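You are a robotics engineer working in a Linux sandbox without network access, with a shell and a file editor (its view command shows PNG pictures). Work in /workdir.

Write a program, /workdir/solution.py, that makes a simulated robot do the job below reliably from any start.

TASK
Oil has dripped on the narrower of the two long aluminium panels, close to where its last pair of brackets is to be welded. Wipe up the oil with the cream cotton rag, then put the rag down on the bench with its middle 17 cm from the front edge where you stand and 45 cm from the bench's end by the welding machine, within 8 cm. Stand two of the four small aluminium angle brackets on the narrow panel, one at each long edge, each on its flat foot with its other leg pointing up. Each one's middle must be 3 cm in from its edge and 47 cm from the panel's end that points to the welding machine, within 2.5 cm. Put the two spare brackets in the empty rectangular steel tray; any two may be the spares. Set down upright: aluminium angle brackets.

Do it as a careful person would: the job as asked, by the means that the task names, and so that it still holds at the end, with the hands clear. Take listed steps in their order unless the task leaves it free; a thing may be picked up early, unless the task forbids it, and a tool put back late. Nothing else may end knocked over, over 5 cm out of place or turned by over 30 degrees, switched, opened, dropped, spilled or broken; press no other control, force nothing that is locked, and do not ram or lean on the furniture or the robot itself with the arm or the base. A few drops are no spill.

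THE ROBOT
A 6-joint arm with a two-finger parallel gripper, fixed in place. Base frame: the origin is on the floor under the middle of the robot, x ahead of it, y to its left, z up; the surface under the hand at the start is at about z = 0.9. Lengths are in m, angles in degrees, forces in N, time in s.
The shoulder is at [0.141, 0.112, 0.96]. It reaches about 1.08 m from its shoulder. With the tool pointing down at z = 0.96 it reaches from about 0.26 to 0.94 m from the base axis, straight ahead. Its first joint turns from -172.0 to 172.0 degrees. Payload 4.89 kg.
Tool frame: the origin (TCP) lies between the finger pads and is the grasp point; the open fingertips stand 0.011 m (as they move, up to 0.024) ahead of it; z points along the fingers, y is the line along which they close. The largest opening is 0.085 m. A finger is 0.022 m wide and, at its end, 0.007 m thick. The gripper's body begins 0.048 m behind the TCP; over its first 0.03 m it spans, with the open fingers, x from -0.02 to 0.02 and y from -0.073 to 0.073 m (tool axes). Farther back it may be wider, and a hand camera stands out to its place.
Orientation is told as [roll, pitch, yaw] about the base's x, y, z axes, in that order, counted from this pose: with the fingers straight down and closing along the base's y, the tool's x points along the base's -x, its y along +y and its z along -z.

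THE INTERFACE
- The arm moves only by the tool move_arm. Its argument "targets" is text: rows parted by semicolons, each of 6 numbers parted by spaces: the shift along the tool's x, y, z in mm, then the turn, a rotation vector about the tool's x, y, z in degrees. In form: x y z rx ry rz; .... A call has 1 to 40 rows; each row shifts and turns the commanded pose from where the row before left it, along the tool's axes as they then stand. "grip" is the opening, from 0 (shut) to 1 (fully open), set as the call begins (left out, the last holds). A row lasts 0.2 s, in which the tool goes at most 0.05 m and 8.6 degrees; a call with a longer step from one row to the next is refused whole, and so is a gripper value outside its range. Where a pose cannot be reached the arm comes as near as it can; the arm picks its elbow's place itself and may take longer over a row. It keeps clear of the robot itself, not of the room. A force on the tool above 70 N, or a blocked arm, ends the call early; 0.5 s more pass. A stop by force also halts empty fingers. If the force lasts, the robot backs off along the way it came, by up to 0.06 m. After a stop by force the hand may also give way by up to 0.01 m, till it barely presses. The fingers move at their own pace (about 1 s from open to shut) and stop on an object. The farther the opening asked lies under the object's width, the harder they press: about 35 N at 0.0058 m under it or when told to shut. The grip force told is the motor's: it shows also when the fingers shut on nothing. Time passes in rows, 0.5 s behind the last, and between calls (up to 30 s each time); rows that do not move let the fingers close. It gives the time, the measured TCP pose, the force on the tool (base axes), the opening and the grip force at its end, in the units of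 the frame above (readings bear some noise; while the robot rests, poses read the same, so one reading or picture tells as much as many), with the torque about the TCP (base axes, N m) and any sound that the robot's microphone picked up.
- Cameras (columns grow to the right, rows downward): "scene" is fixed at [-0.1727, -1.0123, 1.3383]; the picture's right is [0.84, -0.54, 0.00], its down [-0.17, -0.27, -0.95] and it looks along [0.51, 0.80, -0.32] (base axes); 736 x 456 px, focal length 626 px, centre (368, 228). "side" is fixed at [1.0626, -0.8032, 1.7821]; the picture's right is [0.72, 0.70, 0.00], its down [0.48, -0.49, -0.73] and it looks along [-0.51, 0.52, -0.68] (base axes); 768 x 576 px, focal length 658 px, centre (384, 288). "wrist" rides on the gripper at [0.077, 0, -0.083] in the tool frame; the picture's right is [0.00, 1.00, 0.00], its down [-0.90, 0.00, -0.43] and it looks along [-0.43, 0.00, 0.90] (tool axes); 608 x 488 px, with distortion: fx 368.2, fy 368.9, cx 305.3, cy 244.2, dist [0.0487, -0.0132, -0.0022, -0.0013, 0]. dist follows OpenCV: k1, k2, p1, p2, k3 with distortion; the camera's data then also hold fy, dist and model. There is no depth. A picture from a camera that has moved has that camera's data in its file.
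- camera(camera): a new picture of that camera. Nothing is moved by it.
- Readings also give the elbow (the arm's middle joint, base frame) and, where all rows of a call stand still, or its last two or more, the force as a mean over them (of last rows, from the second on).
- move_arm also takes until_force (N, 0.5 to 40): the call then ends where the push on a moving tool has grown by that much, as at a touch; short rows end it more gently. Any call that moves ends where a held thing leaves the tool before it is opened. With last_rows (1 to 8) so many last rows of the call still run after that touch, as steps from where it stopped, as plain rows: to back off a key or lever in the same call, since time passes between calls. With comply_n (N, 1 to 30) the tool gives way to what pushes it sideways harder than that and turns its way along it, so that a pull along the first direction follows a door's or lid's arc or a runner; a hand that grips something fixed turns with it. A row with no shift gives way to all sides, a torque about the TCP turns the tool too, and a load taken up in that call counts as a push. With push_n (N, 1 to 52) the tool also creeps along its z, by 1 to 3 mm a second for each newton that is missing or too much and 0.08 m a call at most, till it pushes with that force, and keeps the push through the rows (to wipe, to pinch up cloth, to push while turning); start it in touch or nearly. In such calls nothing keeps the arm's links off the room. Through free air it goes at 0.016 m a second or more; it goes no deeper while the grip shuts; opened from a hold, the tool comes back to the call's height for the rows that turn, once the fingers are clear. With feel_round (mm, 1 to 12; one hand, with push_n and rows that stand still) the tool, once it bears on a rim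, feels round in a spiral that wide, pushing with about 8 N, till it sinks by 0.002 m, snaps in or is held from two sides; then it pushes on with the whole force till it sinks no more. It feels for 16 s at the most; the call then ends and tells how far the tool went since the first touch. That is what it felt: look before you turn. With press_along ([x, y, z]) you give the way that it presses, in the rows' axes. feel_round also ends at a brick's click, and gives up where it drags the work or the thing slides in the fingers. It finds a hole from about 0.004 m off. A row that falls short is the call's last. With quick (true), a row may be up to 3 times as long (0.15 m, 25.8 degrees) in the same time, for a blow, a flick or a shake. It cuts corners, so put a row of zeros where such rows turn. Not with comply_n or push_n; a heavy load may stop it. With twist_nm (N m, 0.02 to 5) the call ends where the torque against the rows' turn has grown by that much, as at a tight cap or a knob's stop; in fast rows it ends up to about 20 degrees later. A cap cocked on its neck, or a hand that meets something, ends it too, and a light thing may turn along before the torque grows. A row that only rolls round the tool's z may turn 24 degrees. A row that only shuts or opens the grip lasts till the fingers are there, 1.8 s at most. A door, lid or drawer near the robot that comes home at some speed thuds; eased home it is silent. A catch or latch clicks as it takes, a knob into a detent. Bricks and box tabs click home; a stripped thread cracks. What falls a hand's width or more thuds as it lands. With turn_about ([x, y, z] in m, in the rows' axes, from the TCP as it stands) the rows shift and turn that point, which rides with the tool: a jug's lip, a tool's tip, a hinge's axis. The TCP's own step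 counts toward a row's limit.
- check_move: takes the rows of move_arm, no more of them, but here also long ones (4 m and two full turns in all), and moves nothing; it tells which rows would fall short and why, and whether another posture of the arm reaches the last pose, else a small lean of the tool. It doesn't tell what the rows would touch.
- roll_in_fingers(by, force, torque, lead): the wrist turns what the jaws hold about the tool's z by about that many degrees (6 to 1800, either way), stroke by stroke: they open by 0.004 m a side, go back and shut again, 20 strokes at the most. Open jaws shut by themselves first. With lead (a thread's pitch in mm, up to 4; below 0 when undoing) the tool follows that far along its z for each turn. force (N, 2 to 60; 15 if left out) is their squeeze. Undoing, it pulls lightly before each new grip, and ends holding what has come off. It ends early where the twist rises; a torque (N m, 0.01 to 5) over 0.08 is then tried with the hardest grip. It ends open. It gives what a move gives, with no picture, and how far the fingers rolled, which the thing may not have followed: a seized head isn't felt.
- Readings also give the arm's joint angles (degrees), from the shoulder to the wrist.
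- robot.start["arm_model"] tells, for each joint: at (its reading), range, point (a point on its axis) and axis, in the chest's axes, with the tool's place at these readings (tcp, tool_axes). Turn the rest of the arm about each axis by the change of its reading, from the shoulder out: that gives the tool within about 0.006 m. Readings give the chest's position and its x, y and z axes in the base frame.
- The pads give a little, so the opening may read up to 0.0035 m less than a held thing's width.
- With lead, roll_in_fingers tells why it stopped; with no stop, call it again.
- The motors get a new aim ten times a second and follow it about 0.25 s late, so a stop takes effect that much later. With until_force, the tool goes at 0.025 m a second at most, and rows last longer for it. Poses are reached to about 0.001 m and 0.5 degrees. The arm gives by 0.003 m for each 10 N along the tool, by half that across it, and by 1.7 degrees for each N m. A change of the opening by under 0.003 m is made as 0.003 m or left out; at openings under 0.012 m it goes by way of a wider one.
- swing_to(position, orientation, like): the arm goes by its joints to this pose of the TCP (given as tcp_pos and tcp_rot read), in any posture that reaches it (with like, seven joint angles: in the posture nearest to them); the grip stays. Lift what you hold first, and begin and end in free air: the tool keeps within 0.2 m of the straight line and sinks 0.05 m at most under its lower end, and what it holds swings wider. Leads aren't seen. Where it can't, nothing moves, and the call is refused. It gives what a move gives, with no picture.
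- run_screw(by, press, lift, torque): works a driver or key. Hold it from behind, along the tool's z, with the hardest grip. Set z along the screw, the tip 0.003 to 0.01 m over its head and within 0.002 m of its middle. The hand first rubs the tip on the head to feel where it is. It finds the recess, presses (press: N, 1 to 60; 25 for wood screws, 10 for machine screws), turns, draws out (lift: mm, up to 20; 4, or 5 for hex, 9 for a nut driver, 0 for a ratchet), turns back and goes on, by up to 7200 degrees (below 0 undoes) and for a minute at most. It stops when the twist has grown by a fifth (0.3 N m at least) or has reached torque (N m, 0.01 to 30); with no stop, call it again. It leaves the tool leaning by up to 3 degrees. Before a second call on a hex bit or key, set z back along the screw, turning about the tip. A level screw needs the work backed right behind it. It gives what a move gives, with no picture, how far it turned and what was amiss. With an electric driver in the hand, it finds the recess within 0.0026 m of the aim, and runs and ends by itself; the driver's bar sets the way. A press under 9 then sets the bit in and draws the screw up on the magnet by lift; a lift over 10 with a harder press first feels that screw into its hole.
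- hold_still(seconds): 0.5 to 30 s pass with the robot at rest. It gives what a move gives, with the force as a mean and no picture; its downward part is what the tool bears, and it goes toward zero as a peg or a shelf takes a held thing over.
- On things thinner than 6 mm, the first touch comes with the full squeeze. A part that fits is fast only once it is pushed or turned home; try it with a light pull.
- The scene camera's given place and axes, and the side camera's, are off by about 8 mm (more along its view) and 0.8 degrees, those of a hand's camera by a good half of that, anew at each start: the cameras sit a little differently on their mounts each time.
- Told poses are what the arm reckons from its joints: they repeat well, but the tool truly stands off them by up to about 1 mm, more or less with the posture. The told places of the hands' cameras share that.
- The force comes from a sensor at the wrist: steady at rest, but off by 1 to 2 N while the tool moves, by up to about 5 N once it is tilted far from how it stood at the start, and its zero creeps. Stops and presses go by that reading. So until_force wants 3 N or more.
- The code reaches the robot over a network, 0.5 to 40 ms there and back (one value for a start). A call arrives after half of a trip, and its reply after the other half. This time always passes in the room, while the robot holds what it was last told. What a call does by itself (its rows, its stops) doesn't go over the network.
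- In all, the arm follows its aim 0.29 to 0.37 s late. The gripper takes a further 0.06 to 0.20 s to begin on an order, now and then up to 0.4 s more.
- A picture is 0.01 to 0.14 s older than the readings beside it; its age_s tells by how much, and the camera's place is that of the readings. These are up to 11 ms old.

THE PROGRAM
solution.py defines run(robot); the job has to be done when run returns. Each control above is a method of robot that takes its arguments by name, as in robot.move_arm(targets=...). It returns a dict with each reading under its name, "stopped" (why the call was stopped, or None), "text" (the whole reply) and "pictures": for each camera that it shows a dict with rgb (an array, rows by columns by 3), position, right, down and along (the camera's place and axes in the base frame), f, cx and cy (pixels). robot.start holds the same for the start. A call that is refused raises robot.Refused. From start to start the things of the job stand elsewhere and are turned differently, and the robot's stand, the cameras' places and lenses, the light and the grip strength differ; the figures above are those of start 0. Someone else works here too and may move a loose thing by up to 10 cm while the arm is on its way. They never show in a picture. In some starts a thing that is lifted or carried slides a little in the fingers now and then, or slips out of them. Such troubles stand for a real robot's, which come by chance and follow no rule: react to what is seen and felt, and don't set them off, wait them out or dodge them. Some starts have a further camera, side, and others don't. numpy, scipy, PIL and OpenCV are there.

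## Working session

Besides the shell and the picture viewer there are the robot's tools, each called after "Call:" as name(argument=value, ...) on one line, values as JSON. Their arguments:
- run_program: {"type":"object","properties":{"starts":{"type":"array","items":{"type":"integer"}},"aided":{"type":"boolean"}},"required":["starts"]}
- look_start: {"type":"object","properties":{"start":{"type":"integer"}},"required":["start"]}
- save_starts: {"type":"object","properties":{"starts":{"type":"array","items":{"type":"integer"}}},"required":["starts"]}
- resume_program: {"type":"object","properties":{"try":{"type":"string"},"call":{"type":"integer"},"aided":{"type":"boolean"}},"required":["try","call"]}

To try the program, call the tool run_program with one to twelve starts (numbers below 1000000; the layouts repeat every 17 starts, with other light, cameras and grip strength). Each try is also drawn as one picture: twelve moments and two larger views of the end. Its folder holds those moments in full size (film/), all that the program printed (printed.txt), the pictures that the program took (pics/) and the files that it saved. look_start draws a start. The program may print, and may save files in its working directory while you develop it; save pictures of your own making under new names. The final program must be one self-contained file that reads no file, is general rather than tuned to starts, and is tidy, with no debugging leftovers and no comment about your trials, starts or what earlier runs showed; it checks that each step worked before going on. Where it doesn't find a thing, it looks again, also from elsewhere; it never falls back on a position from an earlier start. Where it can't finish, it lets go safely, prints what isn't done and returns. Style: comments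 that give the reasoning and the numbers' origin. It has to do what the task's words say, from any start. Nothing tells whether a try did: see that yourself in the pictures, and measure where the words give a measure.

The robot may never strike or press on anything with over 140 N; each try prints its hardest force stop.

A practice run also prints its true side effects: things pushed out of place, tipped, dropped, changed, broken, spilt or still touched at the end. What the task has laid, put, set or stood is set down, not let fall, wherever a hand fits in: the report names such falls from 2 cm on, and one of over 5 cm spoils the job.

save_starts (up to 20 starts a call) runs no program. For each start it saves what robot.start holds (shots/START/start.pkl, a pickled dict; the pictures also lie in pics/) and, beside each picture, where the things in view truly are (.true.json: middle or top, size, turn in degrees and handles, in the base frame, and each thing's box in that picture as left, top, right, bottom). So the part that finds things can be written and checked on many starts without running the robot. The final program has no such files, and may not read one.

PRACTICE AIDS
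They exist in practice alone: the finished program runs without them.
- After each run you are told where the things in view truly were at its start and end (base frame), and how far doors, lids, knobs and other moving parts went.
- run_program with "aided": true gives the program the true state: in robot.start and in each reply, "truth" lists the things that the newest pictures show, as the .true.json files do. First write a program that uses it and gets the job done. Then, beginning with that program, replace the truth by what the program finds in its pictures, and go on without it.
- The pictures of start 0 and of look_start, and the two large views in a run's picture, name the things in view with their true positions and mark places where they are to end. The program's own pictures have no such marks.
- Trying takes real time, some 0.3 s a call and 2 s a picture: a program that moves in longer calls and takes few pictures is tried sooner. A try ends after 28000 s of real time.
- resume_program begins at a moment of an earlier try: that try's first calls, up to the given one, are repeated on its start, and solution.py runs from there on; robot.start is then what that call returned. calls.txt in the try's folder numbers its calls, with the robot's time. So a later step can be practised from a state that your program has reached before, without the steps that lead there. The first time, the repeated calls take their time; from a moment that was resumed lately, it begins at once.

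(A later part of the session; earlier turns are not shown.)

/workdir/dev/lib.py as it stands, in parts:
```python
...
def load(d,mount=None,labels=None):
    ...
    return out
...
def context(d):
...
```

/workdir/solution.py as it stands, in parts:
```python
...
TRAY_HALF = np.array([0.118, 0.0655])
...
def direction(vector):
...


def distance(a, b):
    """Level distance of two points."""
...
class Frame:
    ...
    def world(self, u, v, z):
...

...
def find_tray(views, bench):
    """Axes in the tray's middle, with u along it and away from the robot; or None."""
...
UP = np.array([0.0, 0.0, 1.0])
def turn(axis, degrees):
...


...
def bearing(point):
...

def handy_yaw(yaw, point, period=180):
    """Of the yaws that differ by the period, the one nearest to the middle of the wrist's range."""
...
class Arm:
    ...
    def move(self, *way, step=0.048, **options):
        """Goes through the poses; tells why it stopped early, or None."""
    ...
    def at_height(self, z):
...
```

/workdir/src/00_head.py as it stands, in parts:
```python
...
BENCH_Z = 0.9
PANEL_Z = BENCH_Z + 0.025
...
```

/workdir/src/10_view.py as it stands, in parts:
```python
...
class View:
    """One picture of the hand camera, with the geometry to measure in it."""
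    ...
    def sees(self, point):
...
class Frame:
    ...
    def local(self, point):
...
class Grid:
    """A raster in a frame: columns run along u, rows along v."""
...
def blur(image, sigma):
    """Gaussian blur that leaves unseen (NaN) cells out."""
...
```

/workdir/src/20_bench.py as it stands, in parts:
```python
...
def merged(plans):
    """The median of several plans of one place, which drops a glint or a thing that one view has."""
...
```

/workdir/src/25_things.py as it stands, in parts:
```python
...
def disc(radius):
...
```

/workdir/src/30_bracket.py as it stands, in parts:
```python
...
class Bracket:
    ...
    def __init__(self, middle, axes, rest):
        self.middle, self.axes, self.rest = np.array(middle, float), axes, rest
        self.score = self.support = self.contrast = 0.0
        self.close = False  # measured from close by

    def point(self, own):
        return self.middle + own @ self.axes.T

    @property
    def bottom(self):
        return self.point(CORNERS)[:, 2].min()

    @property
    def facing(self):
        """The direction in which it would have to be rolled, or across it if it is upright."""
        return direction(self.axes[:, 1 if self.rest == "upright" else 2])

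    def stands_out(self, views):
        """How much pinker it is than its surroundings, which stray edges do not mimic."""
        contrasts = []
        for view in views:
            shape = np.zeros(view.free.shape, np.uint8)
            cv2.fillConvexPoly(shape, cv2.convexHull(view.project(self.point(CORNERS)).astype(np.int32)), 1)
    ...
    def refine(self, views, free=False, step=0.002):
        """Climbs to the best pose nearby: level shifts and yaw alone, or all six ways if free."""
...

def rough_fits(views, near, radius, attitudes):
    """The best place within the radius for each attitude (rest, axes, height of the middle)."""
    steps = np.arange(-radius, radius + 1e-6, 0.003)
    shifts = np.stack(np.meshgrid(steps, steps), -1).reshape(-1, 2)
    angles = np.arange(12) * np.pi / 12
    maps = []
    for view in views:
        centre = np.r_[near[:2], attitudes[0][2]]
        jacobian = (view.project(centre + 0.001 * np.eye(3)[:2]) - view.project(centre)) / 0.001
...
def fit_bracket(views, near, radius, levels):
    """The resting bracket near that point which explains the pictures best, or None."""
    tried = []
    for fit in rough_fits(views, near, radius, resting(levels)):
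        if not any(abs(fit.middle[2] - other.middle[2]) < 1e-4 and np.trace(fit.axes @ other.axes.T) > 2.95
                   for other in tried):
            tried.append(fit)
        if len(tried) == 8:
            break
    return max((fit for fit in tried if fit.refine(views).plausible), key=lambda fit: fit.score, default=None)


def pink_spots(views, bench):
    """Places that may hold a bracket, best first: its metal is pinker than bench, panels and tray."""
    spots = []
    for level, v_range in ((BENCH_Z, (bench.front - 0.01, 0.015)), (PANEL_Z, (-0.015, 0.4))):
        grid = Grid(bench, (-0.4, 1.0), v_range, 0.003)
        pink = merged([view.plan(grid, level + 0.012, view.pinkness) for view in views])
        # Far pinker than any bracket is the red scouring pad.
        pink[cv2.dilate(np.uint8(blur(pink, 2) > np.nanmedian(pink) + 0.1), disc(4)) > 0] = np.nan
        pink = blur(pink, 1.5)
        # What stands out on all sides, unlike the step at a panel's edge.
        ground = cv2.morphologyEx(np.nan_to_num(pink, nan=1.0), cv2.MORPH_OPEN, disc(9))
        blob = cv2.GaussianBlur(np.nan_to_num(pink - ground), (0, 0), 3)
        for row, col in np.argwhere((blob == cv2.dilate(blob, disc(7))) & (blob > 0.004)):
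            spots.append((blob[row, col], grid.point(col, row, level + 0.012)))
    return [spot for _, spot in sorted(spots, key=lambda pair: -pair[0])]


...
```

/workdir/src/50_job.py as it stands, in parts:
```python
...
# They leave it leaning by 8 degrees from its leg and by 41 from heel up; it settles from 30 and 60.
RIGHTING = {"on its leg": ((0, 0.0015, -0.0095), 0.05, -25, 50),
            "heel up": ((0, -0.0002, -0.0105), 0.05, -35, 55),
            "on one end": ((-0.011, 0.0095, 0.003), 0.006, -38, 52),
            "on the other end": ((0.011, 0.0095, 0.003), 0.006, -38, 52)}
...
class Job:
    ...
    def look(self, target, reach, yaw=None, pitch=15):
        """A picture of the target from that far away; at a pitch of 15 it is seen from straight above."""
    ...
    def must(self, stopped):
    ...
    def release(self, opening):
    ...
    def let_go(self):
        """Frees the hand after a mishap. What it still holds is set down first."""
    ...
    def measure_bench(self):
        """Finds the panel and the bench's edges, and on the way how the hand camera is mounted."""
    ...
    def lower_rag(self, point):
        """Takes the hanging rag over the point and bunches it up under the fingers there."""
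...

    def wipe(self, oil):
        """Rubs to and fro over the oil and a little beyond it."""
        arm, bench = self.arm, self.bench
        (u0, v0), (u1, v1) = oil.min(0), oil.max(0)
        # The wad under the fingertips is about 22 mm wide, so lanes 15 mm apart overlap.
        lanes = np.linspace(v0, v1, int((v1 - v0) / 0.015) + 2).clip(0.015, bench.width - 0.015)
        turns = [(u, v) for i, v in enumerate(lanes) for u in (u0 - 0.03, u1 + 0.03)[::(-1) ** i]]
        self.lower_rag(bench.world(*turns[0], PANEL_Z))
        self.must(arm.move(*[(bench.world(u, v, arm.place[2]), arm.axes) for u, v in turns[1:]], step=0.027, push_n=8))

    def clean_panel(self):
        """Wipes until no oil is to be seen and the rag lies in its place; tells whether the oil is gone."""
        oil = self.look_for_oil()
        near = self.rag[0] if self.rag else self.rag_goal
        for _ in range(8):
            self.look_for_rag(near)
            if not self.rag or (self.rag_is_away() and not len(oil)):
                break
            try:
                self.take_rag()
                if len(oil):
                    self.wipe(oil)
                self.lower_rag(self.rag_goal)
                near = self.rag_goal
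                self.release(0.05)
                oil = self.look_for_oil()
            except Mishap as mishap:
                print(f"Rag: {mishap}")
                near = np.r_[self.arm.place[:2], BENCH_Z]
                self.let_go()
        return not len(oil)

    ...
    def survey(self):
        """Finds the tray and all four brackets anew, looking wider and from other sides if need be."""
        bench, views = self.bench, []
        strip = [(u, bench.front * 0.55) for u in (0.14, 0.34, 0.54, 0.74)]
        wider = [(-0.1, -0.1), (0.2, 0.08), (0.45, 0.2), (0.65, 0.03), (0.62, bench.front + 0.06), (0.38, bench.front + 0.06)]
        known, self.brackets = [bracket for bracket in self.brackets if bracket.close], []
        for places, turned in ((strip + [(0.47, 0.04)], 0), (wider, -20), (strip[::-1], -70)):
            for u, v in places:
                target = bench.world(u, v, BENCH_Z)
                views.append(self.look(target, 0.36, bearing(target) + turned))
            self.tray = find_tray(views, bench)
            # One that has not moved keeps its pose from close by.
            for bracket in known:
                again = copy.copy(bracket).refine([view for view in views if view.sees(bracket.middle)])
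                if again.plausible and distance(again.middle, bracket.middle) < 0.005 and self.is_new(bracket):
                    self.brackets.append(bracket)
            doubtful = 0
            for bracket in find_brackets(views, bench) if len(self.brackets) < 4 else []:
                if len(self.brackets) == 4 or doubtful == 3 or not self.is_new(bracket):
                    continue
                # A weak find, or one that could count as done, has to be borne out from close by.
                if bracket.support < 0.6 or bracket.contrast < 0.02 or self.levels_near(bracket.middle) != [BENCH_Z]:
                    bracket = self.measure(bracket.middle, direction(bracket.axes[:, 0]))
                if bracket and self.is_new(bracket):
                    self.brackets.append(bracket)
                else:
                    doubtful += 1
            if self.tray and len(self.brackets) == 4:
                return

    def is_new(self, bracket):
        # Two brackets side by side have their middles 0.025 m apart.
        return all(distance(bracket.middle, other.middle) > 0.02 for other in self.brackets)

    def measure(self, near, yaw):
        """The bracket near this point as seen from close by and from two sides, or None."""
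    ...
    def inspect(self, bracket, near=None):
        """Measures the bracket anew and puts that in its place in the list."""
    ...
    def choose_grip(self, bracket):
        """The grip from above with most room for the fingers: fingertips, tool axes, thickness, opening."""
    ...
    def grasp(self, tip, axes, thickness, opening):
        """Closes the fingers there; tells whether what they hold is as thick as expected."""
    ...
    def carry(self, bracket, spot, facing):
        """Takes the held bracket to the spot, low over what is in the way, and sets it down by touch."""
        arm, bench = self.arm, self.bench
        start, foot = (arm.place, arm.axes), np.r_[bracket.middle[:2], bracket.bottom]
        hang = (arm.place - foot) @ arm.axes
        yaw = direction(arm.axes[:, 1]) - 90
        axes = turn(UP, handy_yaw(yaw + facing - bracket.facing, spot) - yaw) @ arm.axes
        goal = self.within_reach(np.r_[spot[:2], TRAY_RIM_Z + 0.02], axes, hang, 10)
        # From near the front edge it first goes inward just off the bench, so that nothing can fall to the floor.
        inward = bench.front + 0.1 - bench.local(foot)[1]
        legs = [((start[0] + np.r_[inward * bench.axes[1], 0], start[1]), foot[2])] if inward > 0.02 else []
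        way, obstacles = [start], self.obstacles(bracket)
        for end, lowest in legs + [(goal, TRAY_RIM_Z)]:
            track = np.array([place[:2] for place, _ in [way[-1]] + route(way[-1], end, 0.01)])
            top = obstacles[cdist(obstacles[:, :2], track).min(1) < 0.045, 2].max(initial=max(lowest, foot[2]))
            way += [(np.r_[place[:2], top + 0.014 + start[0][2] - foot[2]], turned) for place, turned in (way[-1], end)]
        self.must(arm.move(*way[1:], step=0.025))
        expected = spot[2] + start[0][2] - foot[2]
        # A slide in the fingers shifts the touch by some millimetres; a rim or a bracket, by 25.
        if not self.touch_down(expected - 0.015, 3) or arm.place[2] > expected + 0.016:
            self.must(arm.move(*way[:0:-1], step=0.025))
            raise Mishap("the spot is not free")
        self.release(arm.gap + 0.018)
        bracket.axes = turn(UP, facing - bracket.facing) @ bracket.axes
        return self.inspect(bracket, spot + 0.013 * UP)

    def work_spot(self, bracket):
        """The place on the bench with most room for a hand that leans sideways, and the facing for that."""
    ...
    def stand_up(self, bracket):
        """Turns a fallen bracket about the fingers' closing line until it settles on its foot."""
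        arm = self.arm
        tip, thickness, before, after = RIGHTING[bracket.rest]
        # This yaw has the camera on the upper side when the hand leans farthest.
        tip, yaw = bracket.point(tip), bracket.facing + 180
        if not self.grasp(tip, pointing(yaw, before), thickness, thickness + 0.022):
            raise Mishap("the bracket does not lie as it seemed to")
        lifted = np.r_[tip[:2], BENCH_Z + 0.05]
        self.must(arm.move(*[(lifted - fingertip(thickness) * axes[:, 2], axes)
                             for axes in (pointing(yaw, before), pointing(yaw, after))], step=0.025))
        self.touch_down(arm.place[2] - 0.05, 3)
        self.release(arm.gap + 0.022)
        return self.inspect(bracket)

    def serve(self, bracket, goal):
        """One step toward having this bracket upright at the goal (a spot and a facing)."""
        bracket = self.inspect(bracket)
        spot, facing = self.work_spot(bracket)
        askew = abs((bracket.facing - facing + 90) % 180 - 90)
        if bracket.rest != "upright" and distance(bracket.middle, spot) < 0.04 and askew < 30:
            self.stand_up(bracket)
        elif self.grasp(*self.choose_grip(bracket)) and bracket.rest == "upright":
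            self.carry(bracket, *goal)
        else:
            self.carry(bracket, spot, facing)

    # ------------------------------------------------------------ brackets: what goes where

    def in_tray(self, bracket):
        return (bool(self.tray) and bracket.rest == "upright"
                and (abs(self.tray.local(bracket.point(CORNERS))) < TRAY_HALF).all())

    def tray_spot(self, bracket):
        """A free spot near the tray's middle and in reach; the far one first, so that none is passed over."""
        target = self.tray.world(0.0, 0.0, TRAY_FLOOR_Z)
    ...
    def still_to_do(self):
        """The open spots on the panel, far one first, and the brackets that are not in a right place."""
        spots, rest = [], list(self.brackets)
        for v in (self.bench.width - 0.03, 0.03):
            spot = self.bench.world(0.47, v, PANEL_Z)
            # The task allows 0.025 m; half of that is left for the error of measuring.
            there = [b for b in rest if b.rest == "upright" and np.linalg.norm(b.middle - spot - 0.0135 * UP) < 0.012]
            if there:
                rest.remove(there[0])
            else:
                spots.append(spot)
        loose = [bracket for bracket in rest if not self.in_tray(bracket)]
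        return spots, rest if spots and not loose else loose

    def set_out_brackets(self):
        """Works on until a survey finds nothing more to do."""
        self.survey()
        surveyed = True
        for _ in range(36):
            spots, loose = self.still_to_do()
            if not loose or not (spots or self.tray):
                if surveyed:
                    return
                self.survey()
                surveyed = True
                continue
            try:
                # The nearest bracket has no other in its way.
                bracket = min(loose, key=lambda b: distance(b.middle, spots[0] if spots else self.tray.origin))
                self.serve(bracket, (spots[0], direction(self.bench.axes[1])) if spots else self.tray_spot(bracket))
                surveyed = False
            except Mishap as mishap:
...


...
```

```bash
cd /workdir; python - <<'EOF'
p='src/30_bracket.py'; s=open(p).read()
a=s.index("def pink_spots"); 
s=s[:a]+'''def peaks(grid, z, layer, least):
    """Places where the layer is strong over a bracket's area, the strongest first."""
    blob = cv2.GaussianBlur(np.nan_to_num(layer), (0, 0), 3)
    cells = np.argwhere((blob == cv2.dilate(blob, disc(7))) & (blob > least))
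    return [grid.point(col, row, z) for row, col in sorted(cells, key=lambda cell: -blob[tuple(cell)])]


def likely_spots(views, bench):
    """Places that may hold a bracket, at the height of its middle."""
    # Its metal is pinker than the bench and the tray.
    grid, z = Grid(bench, (-0.4, 1.0), (bench.front - 0.01, 0.006), 0.003), BENCH_Z + 0.012
    pink = merged([view.plan(grid, z, view.pinkness) for view in views])
    # Far pinker than any bracket is the red scouring pad.
    pink[cv2.dilate(np.uint8(blur(pink, 2) > np.nanmedian(pink) + 0.1), disc(4)) > 0] = np.nan
    pink = blur(pink, 1.5)
    # What stands out on all sides, unlike the step at a panel's edge.
    ground = cv2.morphologyEx(np.nan_to_num(pink, nan=1.0), cv2.MORPH_OPEN, disc(9))
    spots = peaks(grid, z, pink - ground, 0.004)[:14]

    # The panels can have its very hue, but they are plain: all their own edges run on for long.
    grid, z = Grid(bench, (0.0, 0.9), (-0.01, 0.35), 0.003), PANEL_Z + 0.012
    rough = []
    for view in views:
        steep = np.minimum(np.linalg.norm(view.slope, axis=2), 0.03)
        plan = view.plan(grid, z, cv2.GaussianBlur(steep, (0, 0), 1.5))
        rough.append(plan - cv2.morphologyEx(np.nan_to_num(plan, nan=1.0), cv2.MORPH_OPEN, np.ones((1, 31), np.uint8)))
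    return spots + peaks(grid, z, merged(rough), 0.002)[:8]


def find_brackets(views, bench):
    """What looks like a bracket in these pictures, the likeliest first."""
    fits = []
    for spot in likely_spots(views, bench):
        seeing = [view for view in views if view.sees(spot)]
        fit = seeing and fit_bracket(seeing, spot, 0.018, [spot[2] - 0.012])
        if fit and bench.local(fit.middle)[1] > bench.front - 0.01:
            fits.append(fit)
    return sorted(fits, key=lambda fit: -fit.evidence)
'''
a=s.index("    @property\n    def plausible"); b=s.index("def rough_fits")
s=s[:a]+'''    @property
    def evidence(self):
        """Over 0.6 for a bracket; from close by, under 0.45 for anything else."""
        return self.support + 10 * min(self.contrast, 0.015)


'''+s[b:]
s=s.replace("if fit.refine(views).plausible)","if fit.refine(views).evidence > 0.48)")
open(p,'w').write(s)
p='src/50_job.py'; s=open(p).read()
s=s.replace("again.plausible","again.evidence > 0.55")
open(p,'w').write(s)
EOF
cat > dev/t_sv4.py <<'EOF'
exec(open('/workdir/dev/lib.py').read())
def view(e,mount):
    p=dict(e['cam']); p['rgb']=cv2.imdecode(e['png'],1)[:,:,::-1]; v=View(p,e['gap'],mount); v.truth=e['truth']; return v
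tr,fa=[],[]
for d in sys.argv[1:]:
    mount,b=context(d); L=pickle.load(open(d+'/data.pkl','rb'))
    starts=[i for i,e in enumerate(L) if e['label']=='survey' and L[i-1]['label']!='survey' and all(x['label']=='survey' for x in L[i:i+5]) and b.local(e['p'])[0]<0.2 and b.local(e['p'])[1]<-0.1]
    for i in starts[:1]+starts[1:][-2:]:
        views=[view(e,mount) for e in L[i:i+5]]
        T={tuple(t['centre']):t for v in views for t in v.truth if 'bracket' in t['name']}; line=[]
        for f in find_brackets(views,b):
            c=min(T,key=lambda c:np.linalg.norm(f.middle-c)); e=np.linalg.norm(f.middle-c)
            line.append('%s%.2f'%('T' if e<0.008 else 'near' if e<0.03 else 'f',f.evidence)+('' if e<0.008 else str(b.local(f.middle).round(2))))
        print(d[-7:],i,len(T),' '.join(line),flush=True)
EOF
(python dev/t_sv4.py runs/010_start{17,18,20,21,22,23} > /tmp/o0 & python dev/t_sv4.py runs/010_start{24,25,26,27,28,29} > /tmp/o1; wait); cat /tmp/o0 /tmp/o1
```

```text
start17 18 4 T0.92 T0.91 T0.90 T0.87 f0.53[-0.01  0.04] f0.50[-0.07 -0.22]
start17 114 4 T0.92 T0.74 T0.71 T0.59 f0.51[-0.01  0.04]
start17 133 4 T0.87 T0.73 T0.73 f0.53[-0.01  0.04] f0.50[ 0.9  -0.25]
start18 18 4 T0.95 T0.94 T0.88 T0.86 f0.48[ 0.91 -0.25]
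start18 41 4 T0.88 T0.85 T0.81 T0.67 f0.52[ 0.73 -0.02] f0.51[ 0.9  -0.24]
start20 18 4 T0.93 T0.91 T0.88 T0.86 f0.57[ 0.82 -0.17] f0.56[-0.01  0.03]
start20 127 4 T0.90 T0.81 T0.77 T0.73 f0.53[-0.01  0.03]
start20 157 4 T0.89 T0.81 T0.80 T0.74 f0.60[ 0.82 -0.17] f0.55[-0.01  0.03] f0.50[0.26 0.22]
start21 18 4 T0.92 T0.91 T0.89 T0.82 f0.61[-0.01  0.03]
start21 41 4 T0.86 T0.84 T0.82 T0.78 f0.62[-0.01  0.03]
start22 18 4 T0.93 T0.92 T0.92 T0.85 f0.52[0.26 0.22]
start22 41 4 T0.92 T0.84 T0.78 T0.70 f0.58[ 0.95 -0.22]
start23 22 4 T0.94 T0.90 T0.87 T0.86 f0.56[1.01 0.01] f0.49[ 1.01 -0.07] f0.48[ 0.9  -0.24]
start23 45 4 T0.86 T0.81 T0.70 T0.68 f0.54[1.01 0.01] f0.48[ 1.01 -0.14] f0.48[ 0.99 -0.08]
start24 18 4 T0.96 T0.92 T0.91 T0.87 f0.52[ 0.73 -0.02] f0.49[ 0.75 -0.02] f0.48[ 0.9  -0.25]
start24 135 4 T0.86 T0.86 T0.85 T0.79 near0.53[0.47 0.03] f0.51[ 0.75 -0.02] f0.50[ 0.79 -0.16] f0.50[-0.09 -0.14]
start24 145 4 T0.89 T0.84 T0.82 T0.80 f0.57[ 0.77 -0.16] near0.53[0.47 0.03] f0.50[-0.01  0.01] f0.49[ 0.9  -0.22] f0.49[ 0.76 -0.01]
start25 22 4 T0.95 T0.94 T0.92 T0.87 f0.53[ 1.01 -0.06] f0.49[ 0.94 -0.23]
start25 135 4 T0.88 T0.87 T0.85 T0.68 f0.53[ 0.95 -0.22] f0.52[0.26 0.22]
start25 156 4 T0.87 T0.86 T0.82 T0.66 f0.55[1.01 0.01] f0.54[ 1.01 -0.06] f0.53[0.82 0.01] f0.48[ 0.94 -0.21] f0.48[0.26 0.22]
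start26 18 4 T0.97 T0.94 T0.93 f0.62[-0.01  0.03] f0.52[ 0.9  -0.25] f0.52[-0.14 -0.14] f0.51[0.26 0.22]
start26 55 4 T0.99 T0.85 T0.82 T0.81 f0.64[ 0.75 -0.02] f0.64[-0.01  0.03] f0.57[0.26 0.22] f0.51[-0.14 -0.14] f0.48[ 0.9  -0.25]
start27 18 4 T0.90 T0.88 T0.86 T0.86 f0.53[0.26 0.22] f0.53[-0.01  0.03] f0.49[-0.12 -0.13]
start27 41 4 T0.87 T0.83 T0.77 T0.72 f0.56[0.97 0.01] f0.54[-0.01  0.03] f0.50[0.26 0.22] f0.48[ 0.9  -0.24]
start28 18 4 T0.96 T0.91 T0.87 T0.87 f0.56[ 0.73 -0.16] f0.53[ 0.75 -0.02] f0.52[ 0.79 -0.18] f0.50[ 0.9  -0.24]
start28 29 4 T0.96 T0.89 T0.82 T0.76 f0.60[ 0.75 -0.02] f0.56[ 0.73 -0.16] f0.53[ 0.9  -0.25] f0.50[ 0.79 -0.18]
start28 72 4 T0.85 T0.81 T0.76 T0.76 f0.62[ 0.73 -0.02] f0.53[ 0.9  -0.25] f0.51[ 0.75 -0.02] f0.48[ 0.78 -0.18]
start29 18 4 T0.88 T0.88 T0.86 T0.86 f0.55[-0.12 -0.12]
start29 41 4 T0.88 T0.79 T0.74 T0.73 f0.53[-0.12 -0.12] f0.49[0.98 0.01]
```

```bash
cd /workdir; python - <<'EOF'
p='src/50_job.py'; s=open(p).read()
s=s.replace('''RIGHTING = {"on its leg": ((0, 0.0015, -0.0095), 0.05, -25, 50),
            "heel up": ((0, -0.0002, -0.0105), 0.05, -35, 55),''','''RIGHTING = {"on its leg": ((0, 0.001, -0.007), 0.05, -37, 50),
            "heel up": ((0, -0.0002, -0.0105), 0.05, -38, 55),''')
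s=s.replace("top + 0.014 + start","top + 0.022 + start")
a=s.index("    def wipe(self"); b=s.index("    def clean_panel")
s=s[:a]+'''    def wipe(self, oil):
        """Rubs to and fro over the oil and a little beyond it, first along the panel and then across."""
        arm, bench = self.arm, self.bench
        low, high = oil.min(0), oil.max(0)
        turns = []
        for along, across in ((0, 1), (1, 0)):
            # The wad under the fingertips is about 22 mm wide, so lanes 15 mm apart overlap.
            lanes = np.linspace(low[across] - 0.005, high[across] + 0.005, int((high - low)[across] / 0.015) + 2)
            ends = [low[along] - 0.025, high[along] + 0.025]
            turns += [np.roll([end, lane], along) for i, lane in enumerate(lanes) for end in ends[::(-1) ** i]]
        turns = np.clip(turns, 0.015, [1, bench.width - 0.015])
        self.lower_rag(bench.world(*turns[0], PANEL_Z))
        self.must(arm.move(*[(bench.world(u, v, arm.place[2]), arm.axes) for u, v in turns[1:]], step=0.027, push_n=8))

'''+s[b:]
a=s.index("        known, self.brackets = [bracket for"); b=s.index("    def is_new")
s=s[:a]+'''        known, self.brackets, refuted = [bracket for bracket in self.brackets if bracket.close], [], []
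        for places, turned in ((strip + [(0.47, 0.04)], 0), (wider, -20), (strip[::-1], -70)):
            for u, v in places:
                target = bench.world(u, v, BENCH_Z)
                views.append(self.look(target, 0.36, bearing(target) + turned))
            self.tray = find_tray(views, bench)
            # One that is seen in its old pose keeps that; any other old one is looked for from close by.
            while known:
                old = known.pop()
                again = copy.copy(old).refine([view for view in views if view.sees(old.middle)])
                if again.evidence < 0.6 or distance(again.middle, old.middle) > 0.005:
                    again = self.measure(old.middle, direction(old.axes[:, 0]))
                if again and self.is_new(again):
                    same = again.rest == old.rest and distance(again.middle, old.middle) <= 0.005
                    self.brackets.append(old if same else again)
            most = len(refuted) + 3
            for find in find_brackets(views, bench) if len(self.brackets) < 4 else []:
                if len(self.brackets) == 4 or len(refuted) == most:
                    break
                if self.is_new(find) and all(distance(find.middle, spot) > 0.015 for spot in refuted):
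                    # From afar other things come up to 0.7, so a weaker find has to be borne out.
                    bracket = find if find.evidence > 0.8 else self.measure(find.middle, direction(find.axes[:, 0]))
                    if bracket and self.is_new(bracket):
                        self.brackets.append(bracket)
                    else:
                        refuted.append(find.middle)
            if self.tray and len(self.brackets) == 4:
                return

'''+s[b:]
s=s.replace('''        return self.inspect(bracket, spot + 0.013 * UP)
''','''        bracket = self.inspect(bracket, spot + 0.013 * UP)
        bracket.set_down = True
''')
s=s.replace('''        self.release(arm.gap + 0.022)
        return self.inspect(bracket)
''','''        self.release(arm.gap + 0.022)
        self.inspect(bracket)
''')
s=s.replace('''        return (bool(self.tray) and bracket.rest == "upright"
                and''','''        return (bool(self.tray) and bracket.stands
                and''')
s=s.replace('''if b.rest == "upright" and np.linalg.norm''','''if b.stands and np.linalg.norm''')
s=s.replace('''                # The nearest bracket has no other in its way.
                bracket = min(loose, key=lambda b: distance(b.middle, spots[0] if spots else self.tray.origin))
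                self.serve(bracket, (spots[0], direction(self.bench.axes[1])) if spots else self.tray_spot(bracket))
''','''                # The nearest bracket has no other in its way. Fallen ones wait until the bench has room.
                aim = spots[0] if spots else self.tray.origin
                self.serve(min(loose, key=lambda b: (b.rest != "upright", distance(b.middle, aim))), spots)
''')
a=s.index("    def serve"); b=s.index("    # ------------------------------------------------------------ brackets: what goes")
s=s[:a]+'''    def serve(self, bracket, spots):
        """One step toward having this bracket stand on the first of the spots or, without any, in the tray."""
        bracket = self.inspect(bracket)
        spot, facing = self.work_spot(bracket)
        askew = abs((bracket.facing - facing + 90) % 180 - 90)
        if bracket.rest in RIGHTING and distance(bracket.middle, spot) < 0.04 and askew < 30:
            self.stand_up(bracket)
            return
        goal = None
        if bracket.rest == "upright":
            goal = (spots[0], direction(self.bench.axes[1])) if spots else self.tray_spot(bracket)
        as_seen = self.grasp(*self.choose_grip(bracket))
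        self.carry(bracket, *(goal if goal and as_seen else (spot, facing)))

'''+s[b:]
open(p,'w').write(s)
p='src/30_bracket.py'; s=open(p).read()
s=s.replace('''        self.close = False  # measured from close by
''','''        self.close = False  # measured from close by
        self.set_down = False  # put there by the hand, not fallen there
''')
s=s.replace('''    @property
    def bottom(self):''','''    @property
    def stands(self):
        return self.set_down and self.rest == "upright"

    @property
    def bottom(self):''')
open(p,'w').write(s)
EOF
cat > dev/x_drop.py <<'EOF'

def experiment(robot):
    job = Job(robot); job.measure_bench(); job.survey(); arm, bench = job.arm, job.bench
    rng = np.random.default_rng(int(abs(job.brackets[0].middle[0]) * 1e6)); out = []
    def drop_views(c):
        views = []
        for yaw, pitch in ((40, -10), (-20, 0), (-80, -10)):
            views.append(job.look(c, 0.22, bearing(c) + yaw, pitch))
        views.append(job.look(c + [0.03, 0.02, 0], 0.36))
    for k, b in enumerate(sorted(job.brackets, key=lambda b: -bench.local(b.middle)[1])):
        try:
            b = job.inspect(b); job.grasp(*job.choose_grip(b))
            if k < 2:
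                spot = bench.world(0.2 + 0.13 * k, rng.uniform(-0.012, 0.008), 0.952); facing = direction(bench.axes[1]) + rng.uniform(-45, 45)
            else:
                t = job.tray; side = rng.integers(2)
                if k == 2: spot = t.world(-TRAY_HALF[0] + rng.uniform(-0.015, 0.015), rng.uniform(-0.04, 0.04), 0.952)
                else: spot = t.world(rng.uniform(-0.03, 0.03), (2 * side - 1) * TRAY_HALF[1] + rng.uniform(-0.015, 0.015), 0.952)
                facing = t.yaw + rng.uniform(-50, 50)
            foot = np.r_[b.middle[:2], b.bottom]; hang = (arm.place - foot) @ arm.axes; yaw = direction(arm.axes[:, 1]) - 90
            axes = turn(UP, handy_yaw(yaw + facing - b.facing, spot) - yaw) @ arm.axes
            job.must(arm.move(arm.at_height(0.99), (spot + axes @ hang, axes)))
            job.release(0.03); job.brackets.remove(b)
            n = len(DATA); drop_views(spot - 0.04 * UP)
            T = min([t for t in robot.truth if 'bracket' in t['name']], key=lambda t: distance(t['centre'], spot))
            print(k, n, 'tilt', T['tilt'], 'z', T['centre'][2], 'off %.3f' % distance(T['centre'], spot), bench.local(T['centre']).round(3) if k < 2 else job.tray.local(T['centre']).round(3))
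        except Mishap as m:
            print(k, str(m)[:50]); job.let_go()
EOF
cat src/*.py dev/x_drop.py dev/wrap.py > solution.py
```

```text
(no output)
```

Call:
run_program(starts=[18,21,22,25,26,27,29,2], aided=true)

```text
start 18: the program ran to its end; ended at 169 s after 160 calls; force stops 0; side effects: bracket tipped; bracket tipped; bracket on the floor; bracket was dropped, not set down; picture: runs/013_start18/film.png
truly, at the start (base frame, m): cotton rag middle [0.306, -0.377, 0.901], its own corners [[0.221, -0.242, 0.901], [0.171, -0.454, 0.901], [0.384, -0.506, 0.901], [0.435, -0.294, 0.901]], 100% lying open; front strip on the welding bench top [0.339, -0.297, 0.9], turned -135.0 degrees; aluminium bracket middle [0.665, -0.139, 0.913], turned -135.0 degrees; narrow aluminium panel middle [1.494, 0.444, 0.913], turned -135.0 degrees; aluminium bracket middle [0.511, -0.109, 0.913], turned -155.0 degrees; aluminium bracket middle [0.555, 0.011, 0.913], turned -39.0 degrees; steel tray top [0.687, 0.079, 0.903], turned 126.0 degrees; aluminium bracket middle [0.453, -0.061, 0.913], turned 118.0 degrees; steel tray middle [0.687, 0.079, 0.915], turned 126.0 degrees
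truly, at the end (base frame, m): cotton rag middle [0.306, -0.377, 0.901], its own corners [[0.221, -0.242, 0.901], [0.171, -0.454, 0.901], [0.384, -0.506, 0.901], [0.435, -0.294, 0.901]], 100% lying open; front strip on the welding bench top [0.339, -0.297, 0.9], turned -135.0 degrees; aluminium bracket middle [0.526, -0.38, 0.911], turned 56.0 degrees; narrow aluminium panel middle [1.494, 0.444, 0.913], turned -135.0 degrees; aluminium bracket middle [0.615, -0.336, 0.938], turned -161.0 degrees; aluminium bracket middle [0.664, 0.361, 0.011], turned -83.0 degrees; steel tray top [0.687, 0.079, 0.903], turned 126.0 degrees; aluminium bracket middle [0.596, 0.04, 0.913], turned -63.0 degrees; steel tray middle [0.687, 0.079, 0.915], turned 126.0 degrees
0 19 tilt 82 z 0.911 off 0.044 [ 0.234 -0.028]
1 25 tilt 0 z 0.938 off 0.005 [0.328 0.004]
2 31 tilt 82 z 0.011 off 0.176 [-0.243 -0.141]
3 37 tilt 0 z 0.913 off 0.029 [-0.019  0.098]
real 331

start 21: the program ran to its end; ended at 157 s after 160 calls; force stops 0; side effects: bracket tipped; bracket tipped; bracket tipped; bracket tipped; bracket on the floor; bracket was dropped, not set down; picture: runs/013_start21/film.png
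truly, at the start (base frame, m): cotton rag middle [0.27, -0.342, 0.901], its own corners [[0.186, -0.207, 0.901], [0.135, -0.419, 0.901], [0.349, -0.471, 0.901], [0.4, -0.259, 0.901]], 100% lying open; front strip on the welding bench top [0.304, -0.262, 0.9], turned -135.0 degrees; aluminium bracket middle [0.649, -0.079, 0.913], turned -135.0 degrees; narrow aluminium panel middle [1.458, 0.479, 0.913], turned -135.0 degrees; aluminium bracket middle [0.532, -0.163, 0.913], turned -155.0 degrees; aluminium bracket middle [0.508, -0.013, 0.913], turned 52.0 degrees; steel tray top [0.663, 0.118, 0.903], turned 142.0 degrees; aluminium bracket middle [0.454, -0.227, 0.913], turned 11.0 degrees; scouring pad middle [0.311, -0.636, 0.905], turned -50.0 degrees
truly, at the end (base frame, m): cotton rag middle [0.27, -0.342, 0.901], its own corners [[0.186, -0.207, 0.901], [0.135, -0.419, 0.901], [0.349, -0.471, 0.901], [0.4, -0.259, 0.901]], 100% lying open; front strip on the welding bench top [0.304, -0.262, 0.9], turned -135.0 degrees; aluminium bracket middle [0.472, -0.374, 0.911], turned 43.0 degrees; narrow aluminium panel middle [1.458, 0.479, 0.913], turned -135.0 degrees; aluminium bracket middle [0.585, -0.326, 0.936], turned -178.0 degrees; aluminium bracket middle [0.717, 0.233, 0.903], turned -77.0 degrees; steel tray top [0.663, 0.118, 0.903], turned 142.0 degrees; aluminium bracket middle [0.454, 0.298, 0.011], turned -71.0 degrees; steel tray middle [0.663, 0.118, 0.915], turned 142.0 degrees
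truly, parts that move: degreaser spray bottle trigger turns from 0 (shut) to 20 (open) degrees: -0 at the start, -0 to -0 on the way, -0 at the end
0 19 tilt 82 z 0.911 off 0.026 [ 0.198 -0.019]
1 25 tilt 82 z 0.936 off 0.027 [0.312 0.027]
2 31 tilt 82 z 0.011 off 0.161 [-0.274 -0.019]
3 37 tilt 130 z 0.903 off 0.068 [-0.025 -0.125]
real 294

start 22: the program ran to its end; ended at 171 s after 162 calls; force stops 0; side effects: bracket tipped; bracket tipped; bracket tipped; picture: runs/013_start22/film.png
truly, at the start (base frame, m): cotton rag middle [0.306, -0.377, 0.901], its own corners [[0.221, -0.242, 0.901], [0.171, -0.454, 0.901], [0.384, -0.506, 0.901], [0.435, -0.294, 0.901]], 100% lying open; front strip on the welding bench top [0.339, -0.297, 0.9], turned -135.0 degrees; aluminium bracket middle [0.613, -0.058, 0.913], turned -135.0 degrees; narrow aluminium panel middle [1.494, 0.444, 0.913], turned -135.0 degrees; aluminium bracket middle [0.516, -0.088, 0.913], turned -155.0 degrees; aluminium bracket middle [0.545, -0.018, 0.913], turned -97.0 degrees; steel tray top [0.8, 0.118, 0.903], turned 167.0 degrees; aluminium bracket middle [0.436, -0.087, 0.913], turned 130.0 degrees; steel tray middle [0.8, 0.118, 0.915], turned 167.0 degrees
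truly, at the end (base frame, m): cotton rag middle [0.306, -0.377, 0.901], its own corners [[0.221, -0.242, 0.901], [0.171, -0.454, 0.901], [0.384, -0.506, 0.901], [0.435, -0.294, 0.901]], 100% lying open; front strip on the welding bench top [0.339, -0.297, 0.9], turned -135.0 degrees; aluminium bracket middle [0.467, -0.4, 0.911], turned 32.0 degrees; narrow aluminium panel middle [1.494, 0.444, 0.913], turned -135.0 degrees; aluminium bracket middle [0.578, -0.278, 0.911], turned 30.0 degrees; aluminium bracket middle [0.713, 0.129, 0.915], turned -79.0 degrees; steel tray top [0.8, 0.118, 0.903], turned 167.0 degrees; aluminium bracket middle [0.784, 0.085, 0.917], turned 177.0 degrees; steel tray middle [0.8, 0.118, 0.915], turned 167.0 degrees
0 19 tilt 82 z 0.911 off 0.063 [ 0.178 -0.054]
1 25 tilt 82 z 0.911 off 0.059 [ 0.342 -0.062]
2 31 tilt 82 z 0.915 off 0.044 [-0.088  0.009]
3 37 tilt 0 z 0.917 off 0.019 [-0.009  0.036]
real 323

start 25: the program ran to its end; ended at 156 s after 159 calls; force stops 0; side effects: bracket tipped; bracket tipped; bracket tipped; bracket tipped; picture: runs/013_start25/film.png
truly, at the start (base frame, m): cotton rag middle [0.377, -0.377, 0.901], its own corners [[0.292, -0.242, 0.901], [0.241, -0.454, 0.901], [0.455, -0.506, 0.901], [0.506, -0.294, 0.901]], 100% lying open; front strip on the welding bench top [0.41, -0.297, 0.9], turned -135.0 degrees; aluminium bracket middle [0.652, -0.077, 0.913], turned -135.0 degrees; narrow aluminium panel middle [1.564, 0.444, 0.913], turned -135.0 degrees; aluminium bracket middle [0.614, -0.177, 0.913], turned -155.0 degrees; aluminium bracket middle [0.598, -0.066, 0.913], turned -137.0 degrees; steel tray top [0.828, 0.09, 0.903], turned 126.0 degrees; aluminium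 bracket middle [0.525, -0.054, 0.913], turned 50.0 degrees; scouring pad middle [0.417, -0.672, 0.905], turned -50.0 degrees
truly, at the end (base frame, m): cotton rag middle [0.377, -0.377, 0.901], its own corners [[0.292, -0.242, 0.901], [0.241, -0.454, 0.901], [0.455, -0.506, 0.901], [0.506, -0.294, 0.901]], 100% lying open; front strip on the welding bench top [0.41, -0.297, 0.9], turned -135.0 degrees; aluminium bracket middle [0.697, -0.203, 0.911], turned 146.0 degrees; narrow aluminium panel middle [1.564, 0.444, 0.913], turned -135.0 degrees; aluminium bracket middle [0.545, -0.4, 0.911], turned 59.0 degrees; aluminium bracket middle [0.752, 0.135, 0.915], turned 175.0 degrees; steel tray top [0.828, 0.09, 0.903], turned 126.0 degrees; aluminium bracket middle [0.78, 0.091, 0.915], turned -40.0 degrees; steel tray middle [0.828, 0.09, 0.915], turned 126.0 degrees
0 19 tilt 82 z 0.911 off 0.057 [ 0.183 -0.05 ]
1 stopped in row 7: the held thing left the tool; th
2 27 tilt 82 z 0.915 off 0.044 [-0.082  0.032]
3 33 tilt 82 z 0.915 off 0.035 [-0.03   0.036]
real 287

start 26: the program ran to its end; ended at 225 s after 218 calls; force stops 0; side effects: bracket tipped; bracket tipped; bracket tipped; picture: runs/013_start26/film.png
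truly, at the start (base frame, m): cotton rag middle [0.27, -0.342, 0.901], its own corners [[0.186, -0.207, 0.901], [0.135, -0.419, 0.901], [0.349, -0.471, 0.901], [0.4, -0.259, 0.901]], 100% lying open; front strip on the welding bench top [0.304, -0.262, 0.9], turned -135.0 degrees; aluminium bracket middle [0.601, -0.015, 0.913], turned -135.0 degrees; narrow aluminium panel middle [1.458, 0.479, 0.913], turned -135.0 degrees; aluminium bracket middle [0.524, -0.126, 0.913], turned -155.0 degrees; aluminium bracket middle [0.494, 0.025, 0.913], turned 69.0 degrees; steel tray top [0.717, 0.212, 0.903], turned -83.0 degrees; aluminium bracket middle [0.319, -0.065, 0.913], turned -138.0 degrees; steel tray middle [0.717, 0.212, 0.915], turned -83.0 degrees
truly, at the end (base frame, m): cotton rag middle [0.27, -0.342, 0.901], its own corners [[0.186, -0.207, 0.901], [0.135, -0.419, 0.901], [0.349, -0.471, 0.901], [0.4, -0.259, 0.901]], 100% lying open; front strip on the welding bench top [0.304, -0.262, 0.9], turned -135.0 degrees; aluminium bracket middle [0.53, -0.291, 0.913], turned 1.0 degrees; narrow aluminium panel middle [1.458, 0.479, 0.913], turned -135.0 degrees; aluminium bracket middle [0.499, -0.417, 0.936], turned -160.0 degrees; aluminium bracket middle [0.693, 0.135, 0.915], turned 5.0 degrees; steel tray top [0.717, 0.212, 0.903], turned -83.0 degrees; aluminium bracket middle [0.82, 0.218, 0.911], turned -175.0 degrees; steel tray middle [0.717, 0.212, 0.915], turned -83.0 degrees
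0 35 tilt 82 z 0.936 off 0.026 [0.188 0.029]
1 41 tilt 0 z 0.913 off 0.047 [ 0.299 -0.038]
2 47 tilt 82 z 0.915 off 0.051 [-0.075 -0.034]
3 53 tilt 82 z 0.911 off 0.048 [-0.008  0.102]
real 400

start 27: the program ran to its end; ended at 173 s after 170 calls; force stops 0; side effects: bracket tipped; bracket tipped; bracket tipped; picture: runs/013_start27/film.png
truly, at the start (base frame, m): cotton rag middle [0.341, -0.412, 0.901], its own corners [[0.257, -0.277, 0.901], [0.206, -0.49, 0.901], [0.42, -0.542, 0.901], [0.47, -0.33, 0.901]], 100% lying open; front strip on the welding bench top [0.375, -0.332, 0.9], turned -135.0 degrees; aluminium bracket middle [0.681, -0.113, 0.913], turned -135.0 degrees; narrow aluminium panel middle [1.529, 0.409, 0.913], turned -135.0 degrees; aluminium bracket middle [0.584, -0.217, 0.913], turned -155.0 degrees; aluminium bracket middle [0.563, -0.037, 0.913], turned -161.0 degrees; steel tray top [0.771, 0.102, 0.903], turned -133.0 degrees; aluminium bracket middle [0.466, -0.081, 0.913], turned -158.0 degrees; steel tray middle [0.771, 0.102, 0.915], turned -133.0 degrees
truly, at the end (base frame, m): cotton rag middle [0.341, -0.412, 0.901], its own corners [[0.257, -0.277, 0.901], [0.206, -0.49, 0.901], [0.42, -0.542, 0.901], [0.47, -0.33, 0.901]], 100% lying open; front strip on the welding bench top [0.375, -0.332, 0.9], turned -135.0 degrees; aluminium bracket middle [0.618, -0.334, 0.911], turned 25.0 degrees; narrow aluminium panel middle [1.529, 0.409, 0.913], turned -135.0 degrees; aluminium bracket middle [0.518, -0.411, 0.903], turned 40.0 degrees; aluminium bracket middle [0.705, 0.029, 0.917], turned 127.0 degrees; steel tray top [0.771, 0.102, 0.903], turned -133.0 degrees; aluminium bracket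 middle [0.757, 0.048, 0.915], turned 61.0 degrees; steel tray middle [0.771, 0.102, 0.915], turned -133.0 degrees
0 19 tilt 130 z 0.903 off 0.062 [ 0.204 -0.059]
1 25 tilt 82 z 0.911 off 0.042 [ 0.329 -0.043]
2 31 tilt 0 z 0.917 off 0.016 [-0.098  0.002]
3 37 tilt 82 z 0.915 off 0.042 [-0.049  0.027]
real 338

start 29: the program ran to its end; ended at 167 s after 164 calls; force stops 0; side effects: bracket tipped; bracket tipped; bracket tipped; bracket tipped; picture: runs/013_start29/film.png
truly, at the start (base frame, m): cotton rag middle [0.306, -0.306, 0.901], its own corners [[0.221, -0.171, 0.901], [0.171, -0.384, 0.901], [0.384, -0.436, 0.901], [0.435, -0.224, 0.901]], 100% lying open; front strip on the welding bench top [0.339, -0.226, 0.9], turned -135.0 degrees; aluminium bracket middle [0.706, 0.014, 0.913], turned -135.0 degrees; narrow aluminium panel middle [1.494, 0.514, 0.913], turned -135.0 degrees; aluminium bracket middle [0.534, -0.086, 0.913], turned -155.0 degrees; aluminium bracket middle [0.518, 0.004, 0.913], turned -75.0 degrees; steel tray top [0.805, 0.172, 0.903], turned 169.0 degrees; aluminium bracket middle [0.431, -0.058, 0.913], turned 177.0 degrees; scriber middle [0.754, -0.517, 0.929], turned -65.0 degrees; scouring pad middle [0.346, -0.601, 0.905], turned -50.0 degrees
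truly, at the end (base frame, m): cotton rag middle [0.306, -0.306, 0.901], its own corners [[0.221, -0.171, 0.901], [0.171, -0.384, 0.901], [0.384, -0.436, 0.901], [0.435, -0.224, 0.901]], 100% lying open; front strip on the welding bench top [0.339, -0.226, 0.9], turned -135.0 degrees; aluminium bracket middle [0.468, -0.359, 0.925], turned 31.0 degrees; narrow aluminium panel middle [1.494, 0.514, 0.913], turned -135.0 degrees; aluminium bracket middle [0.585, -0.264, 0.911], turned 47.0 degrees; aluminium bracket middle [0.653, 0.266, 0.911], turned 58.0 degrees; steel tray top [0.805, 0.172, 0.903], turned 169.0 degrees; aluminium bracket middle [0.811, 0.138, 0.915], turned -102.0 degrees; steel tray middle [0.805, 0.172, 0.915], turned 169.0 degrees
truly, parts that move: degreaser spray bottle trigger turns from 0 (shut) to 20 (open) degrees: -0 at the start, -0 to -0 on the way, -0 at the end
0 19 tilt 90 z 0.925 off 0.059 [ 0.157 -0.033]
1 25 tilt 82 z 0.911 off 0.026 [ 0.307 -0.018]
2 31 tilt 82 z 0.911 off 0.072 [-0.169 -0.062]
3 37 tilt 82 z 0.915 off 0.048 [0.011 0.033]
real 303

start 2: the program ran to its end; ended at 167 s after 162 calls; force stops 0; side effects: bracket tipped; bracket tipped; picture: runs/013_start2/film.png
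truly, at the start (base frame, m): cotton rag middle [0.306, -0.377, 0.901], its own corners [[0.221, -0.242, 0.901], [0.171, -0.454, 0.901], [0.384, -0.506, 0.901], [0.435, -0.294, 0.901]], 100% lying open; front strip on the welding bench top [0.339, -0.297, 0.9], turned -135.0 degrees; aluminium bracket middle [0.689, -0.075, 0.913], turned -135.0 degrees; narrow aluminium panel middle [1.494, 0.444, 0.913], turned -135.0 degrees; aluminium bracket middle [0.576, -0.143, 0.913], turned -155.0 degrees; aluminium bracket middle [0.623, -0.027, 0.913], turned 48.0 degrees; steel tray top [0.735, 0.145, 0.903], turned -85.0 degrees; aluminium bracket middle [0.423, -0.151, 0.913], turned -160.0 degrees
truly, at the end (base frame, m): cotton rag middle [0.306, -0.377, 0.901], its own corners [[0.221, -0.242, 0.901], [0.171, -0.454, 0.901], [0.384, -0.506, 0.901], [0.435, -0.294, 0.901]], 100% lying open; front strip on the welding bench top [0.339, -0.297, 0.9], turned -135.0 degrees; aluminium bracket middle [0.494, -0.408, 0.913], turned 52.0 degrees; narrow aluminium panel middle [1.494, 0.444, 0.913], turned -135.0 degrees; aluminium bracket middle [0.57, -0.328, 0.911], turned 137.0 degrees; aluminium bracket middle [0.76, 0.089, 0.915], turned 18.0 degrees; steel tray top [0.735, 0.145, 0.903], turned -85.0 degrees; aluminium bracket middle [0.642, 0.123, 0.913], turned -106.0 degrees; steel tray middle [0.735, 0.145, 0.915], turned -85.0 degrees
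0 19 tilt 0 z 0.913 off 0.036 [ 0.19  -0.031]
1 25 tilt 82 z 0.911 off 0.037 [ 0.3   -0.033]
2 31 tilt 82 z 0.915 off 0.046 [-0.058  0.019]
3 37 tilt 0 z 0.913 off 0.027 [-0.014 -0.095]
real 334
```

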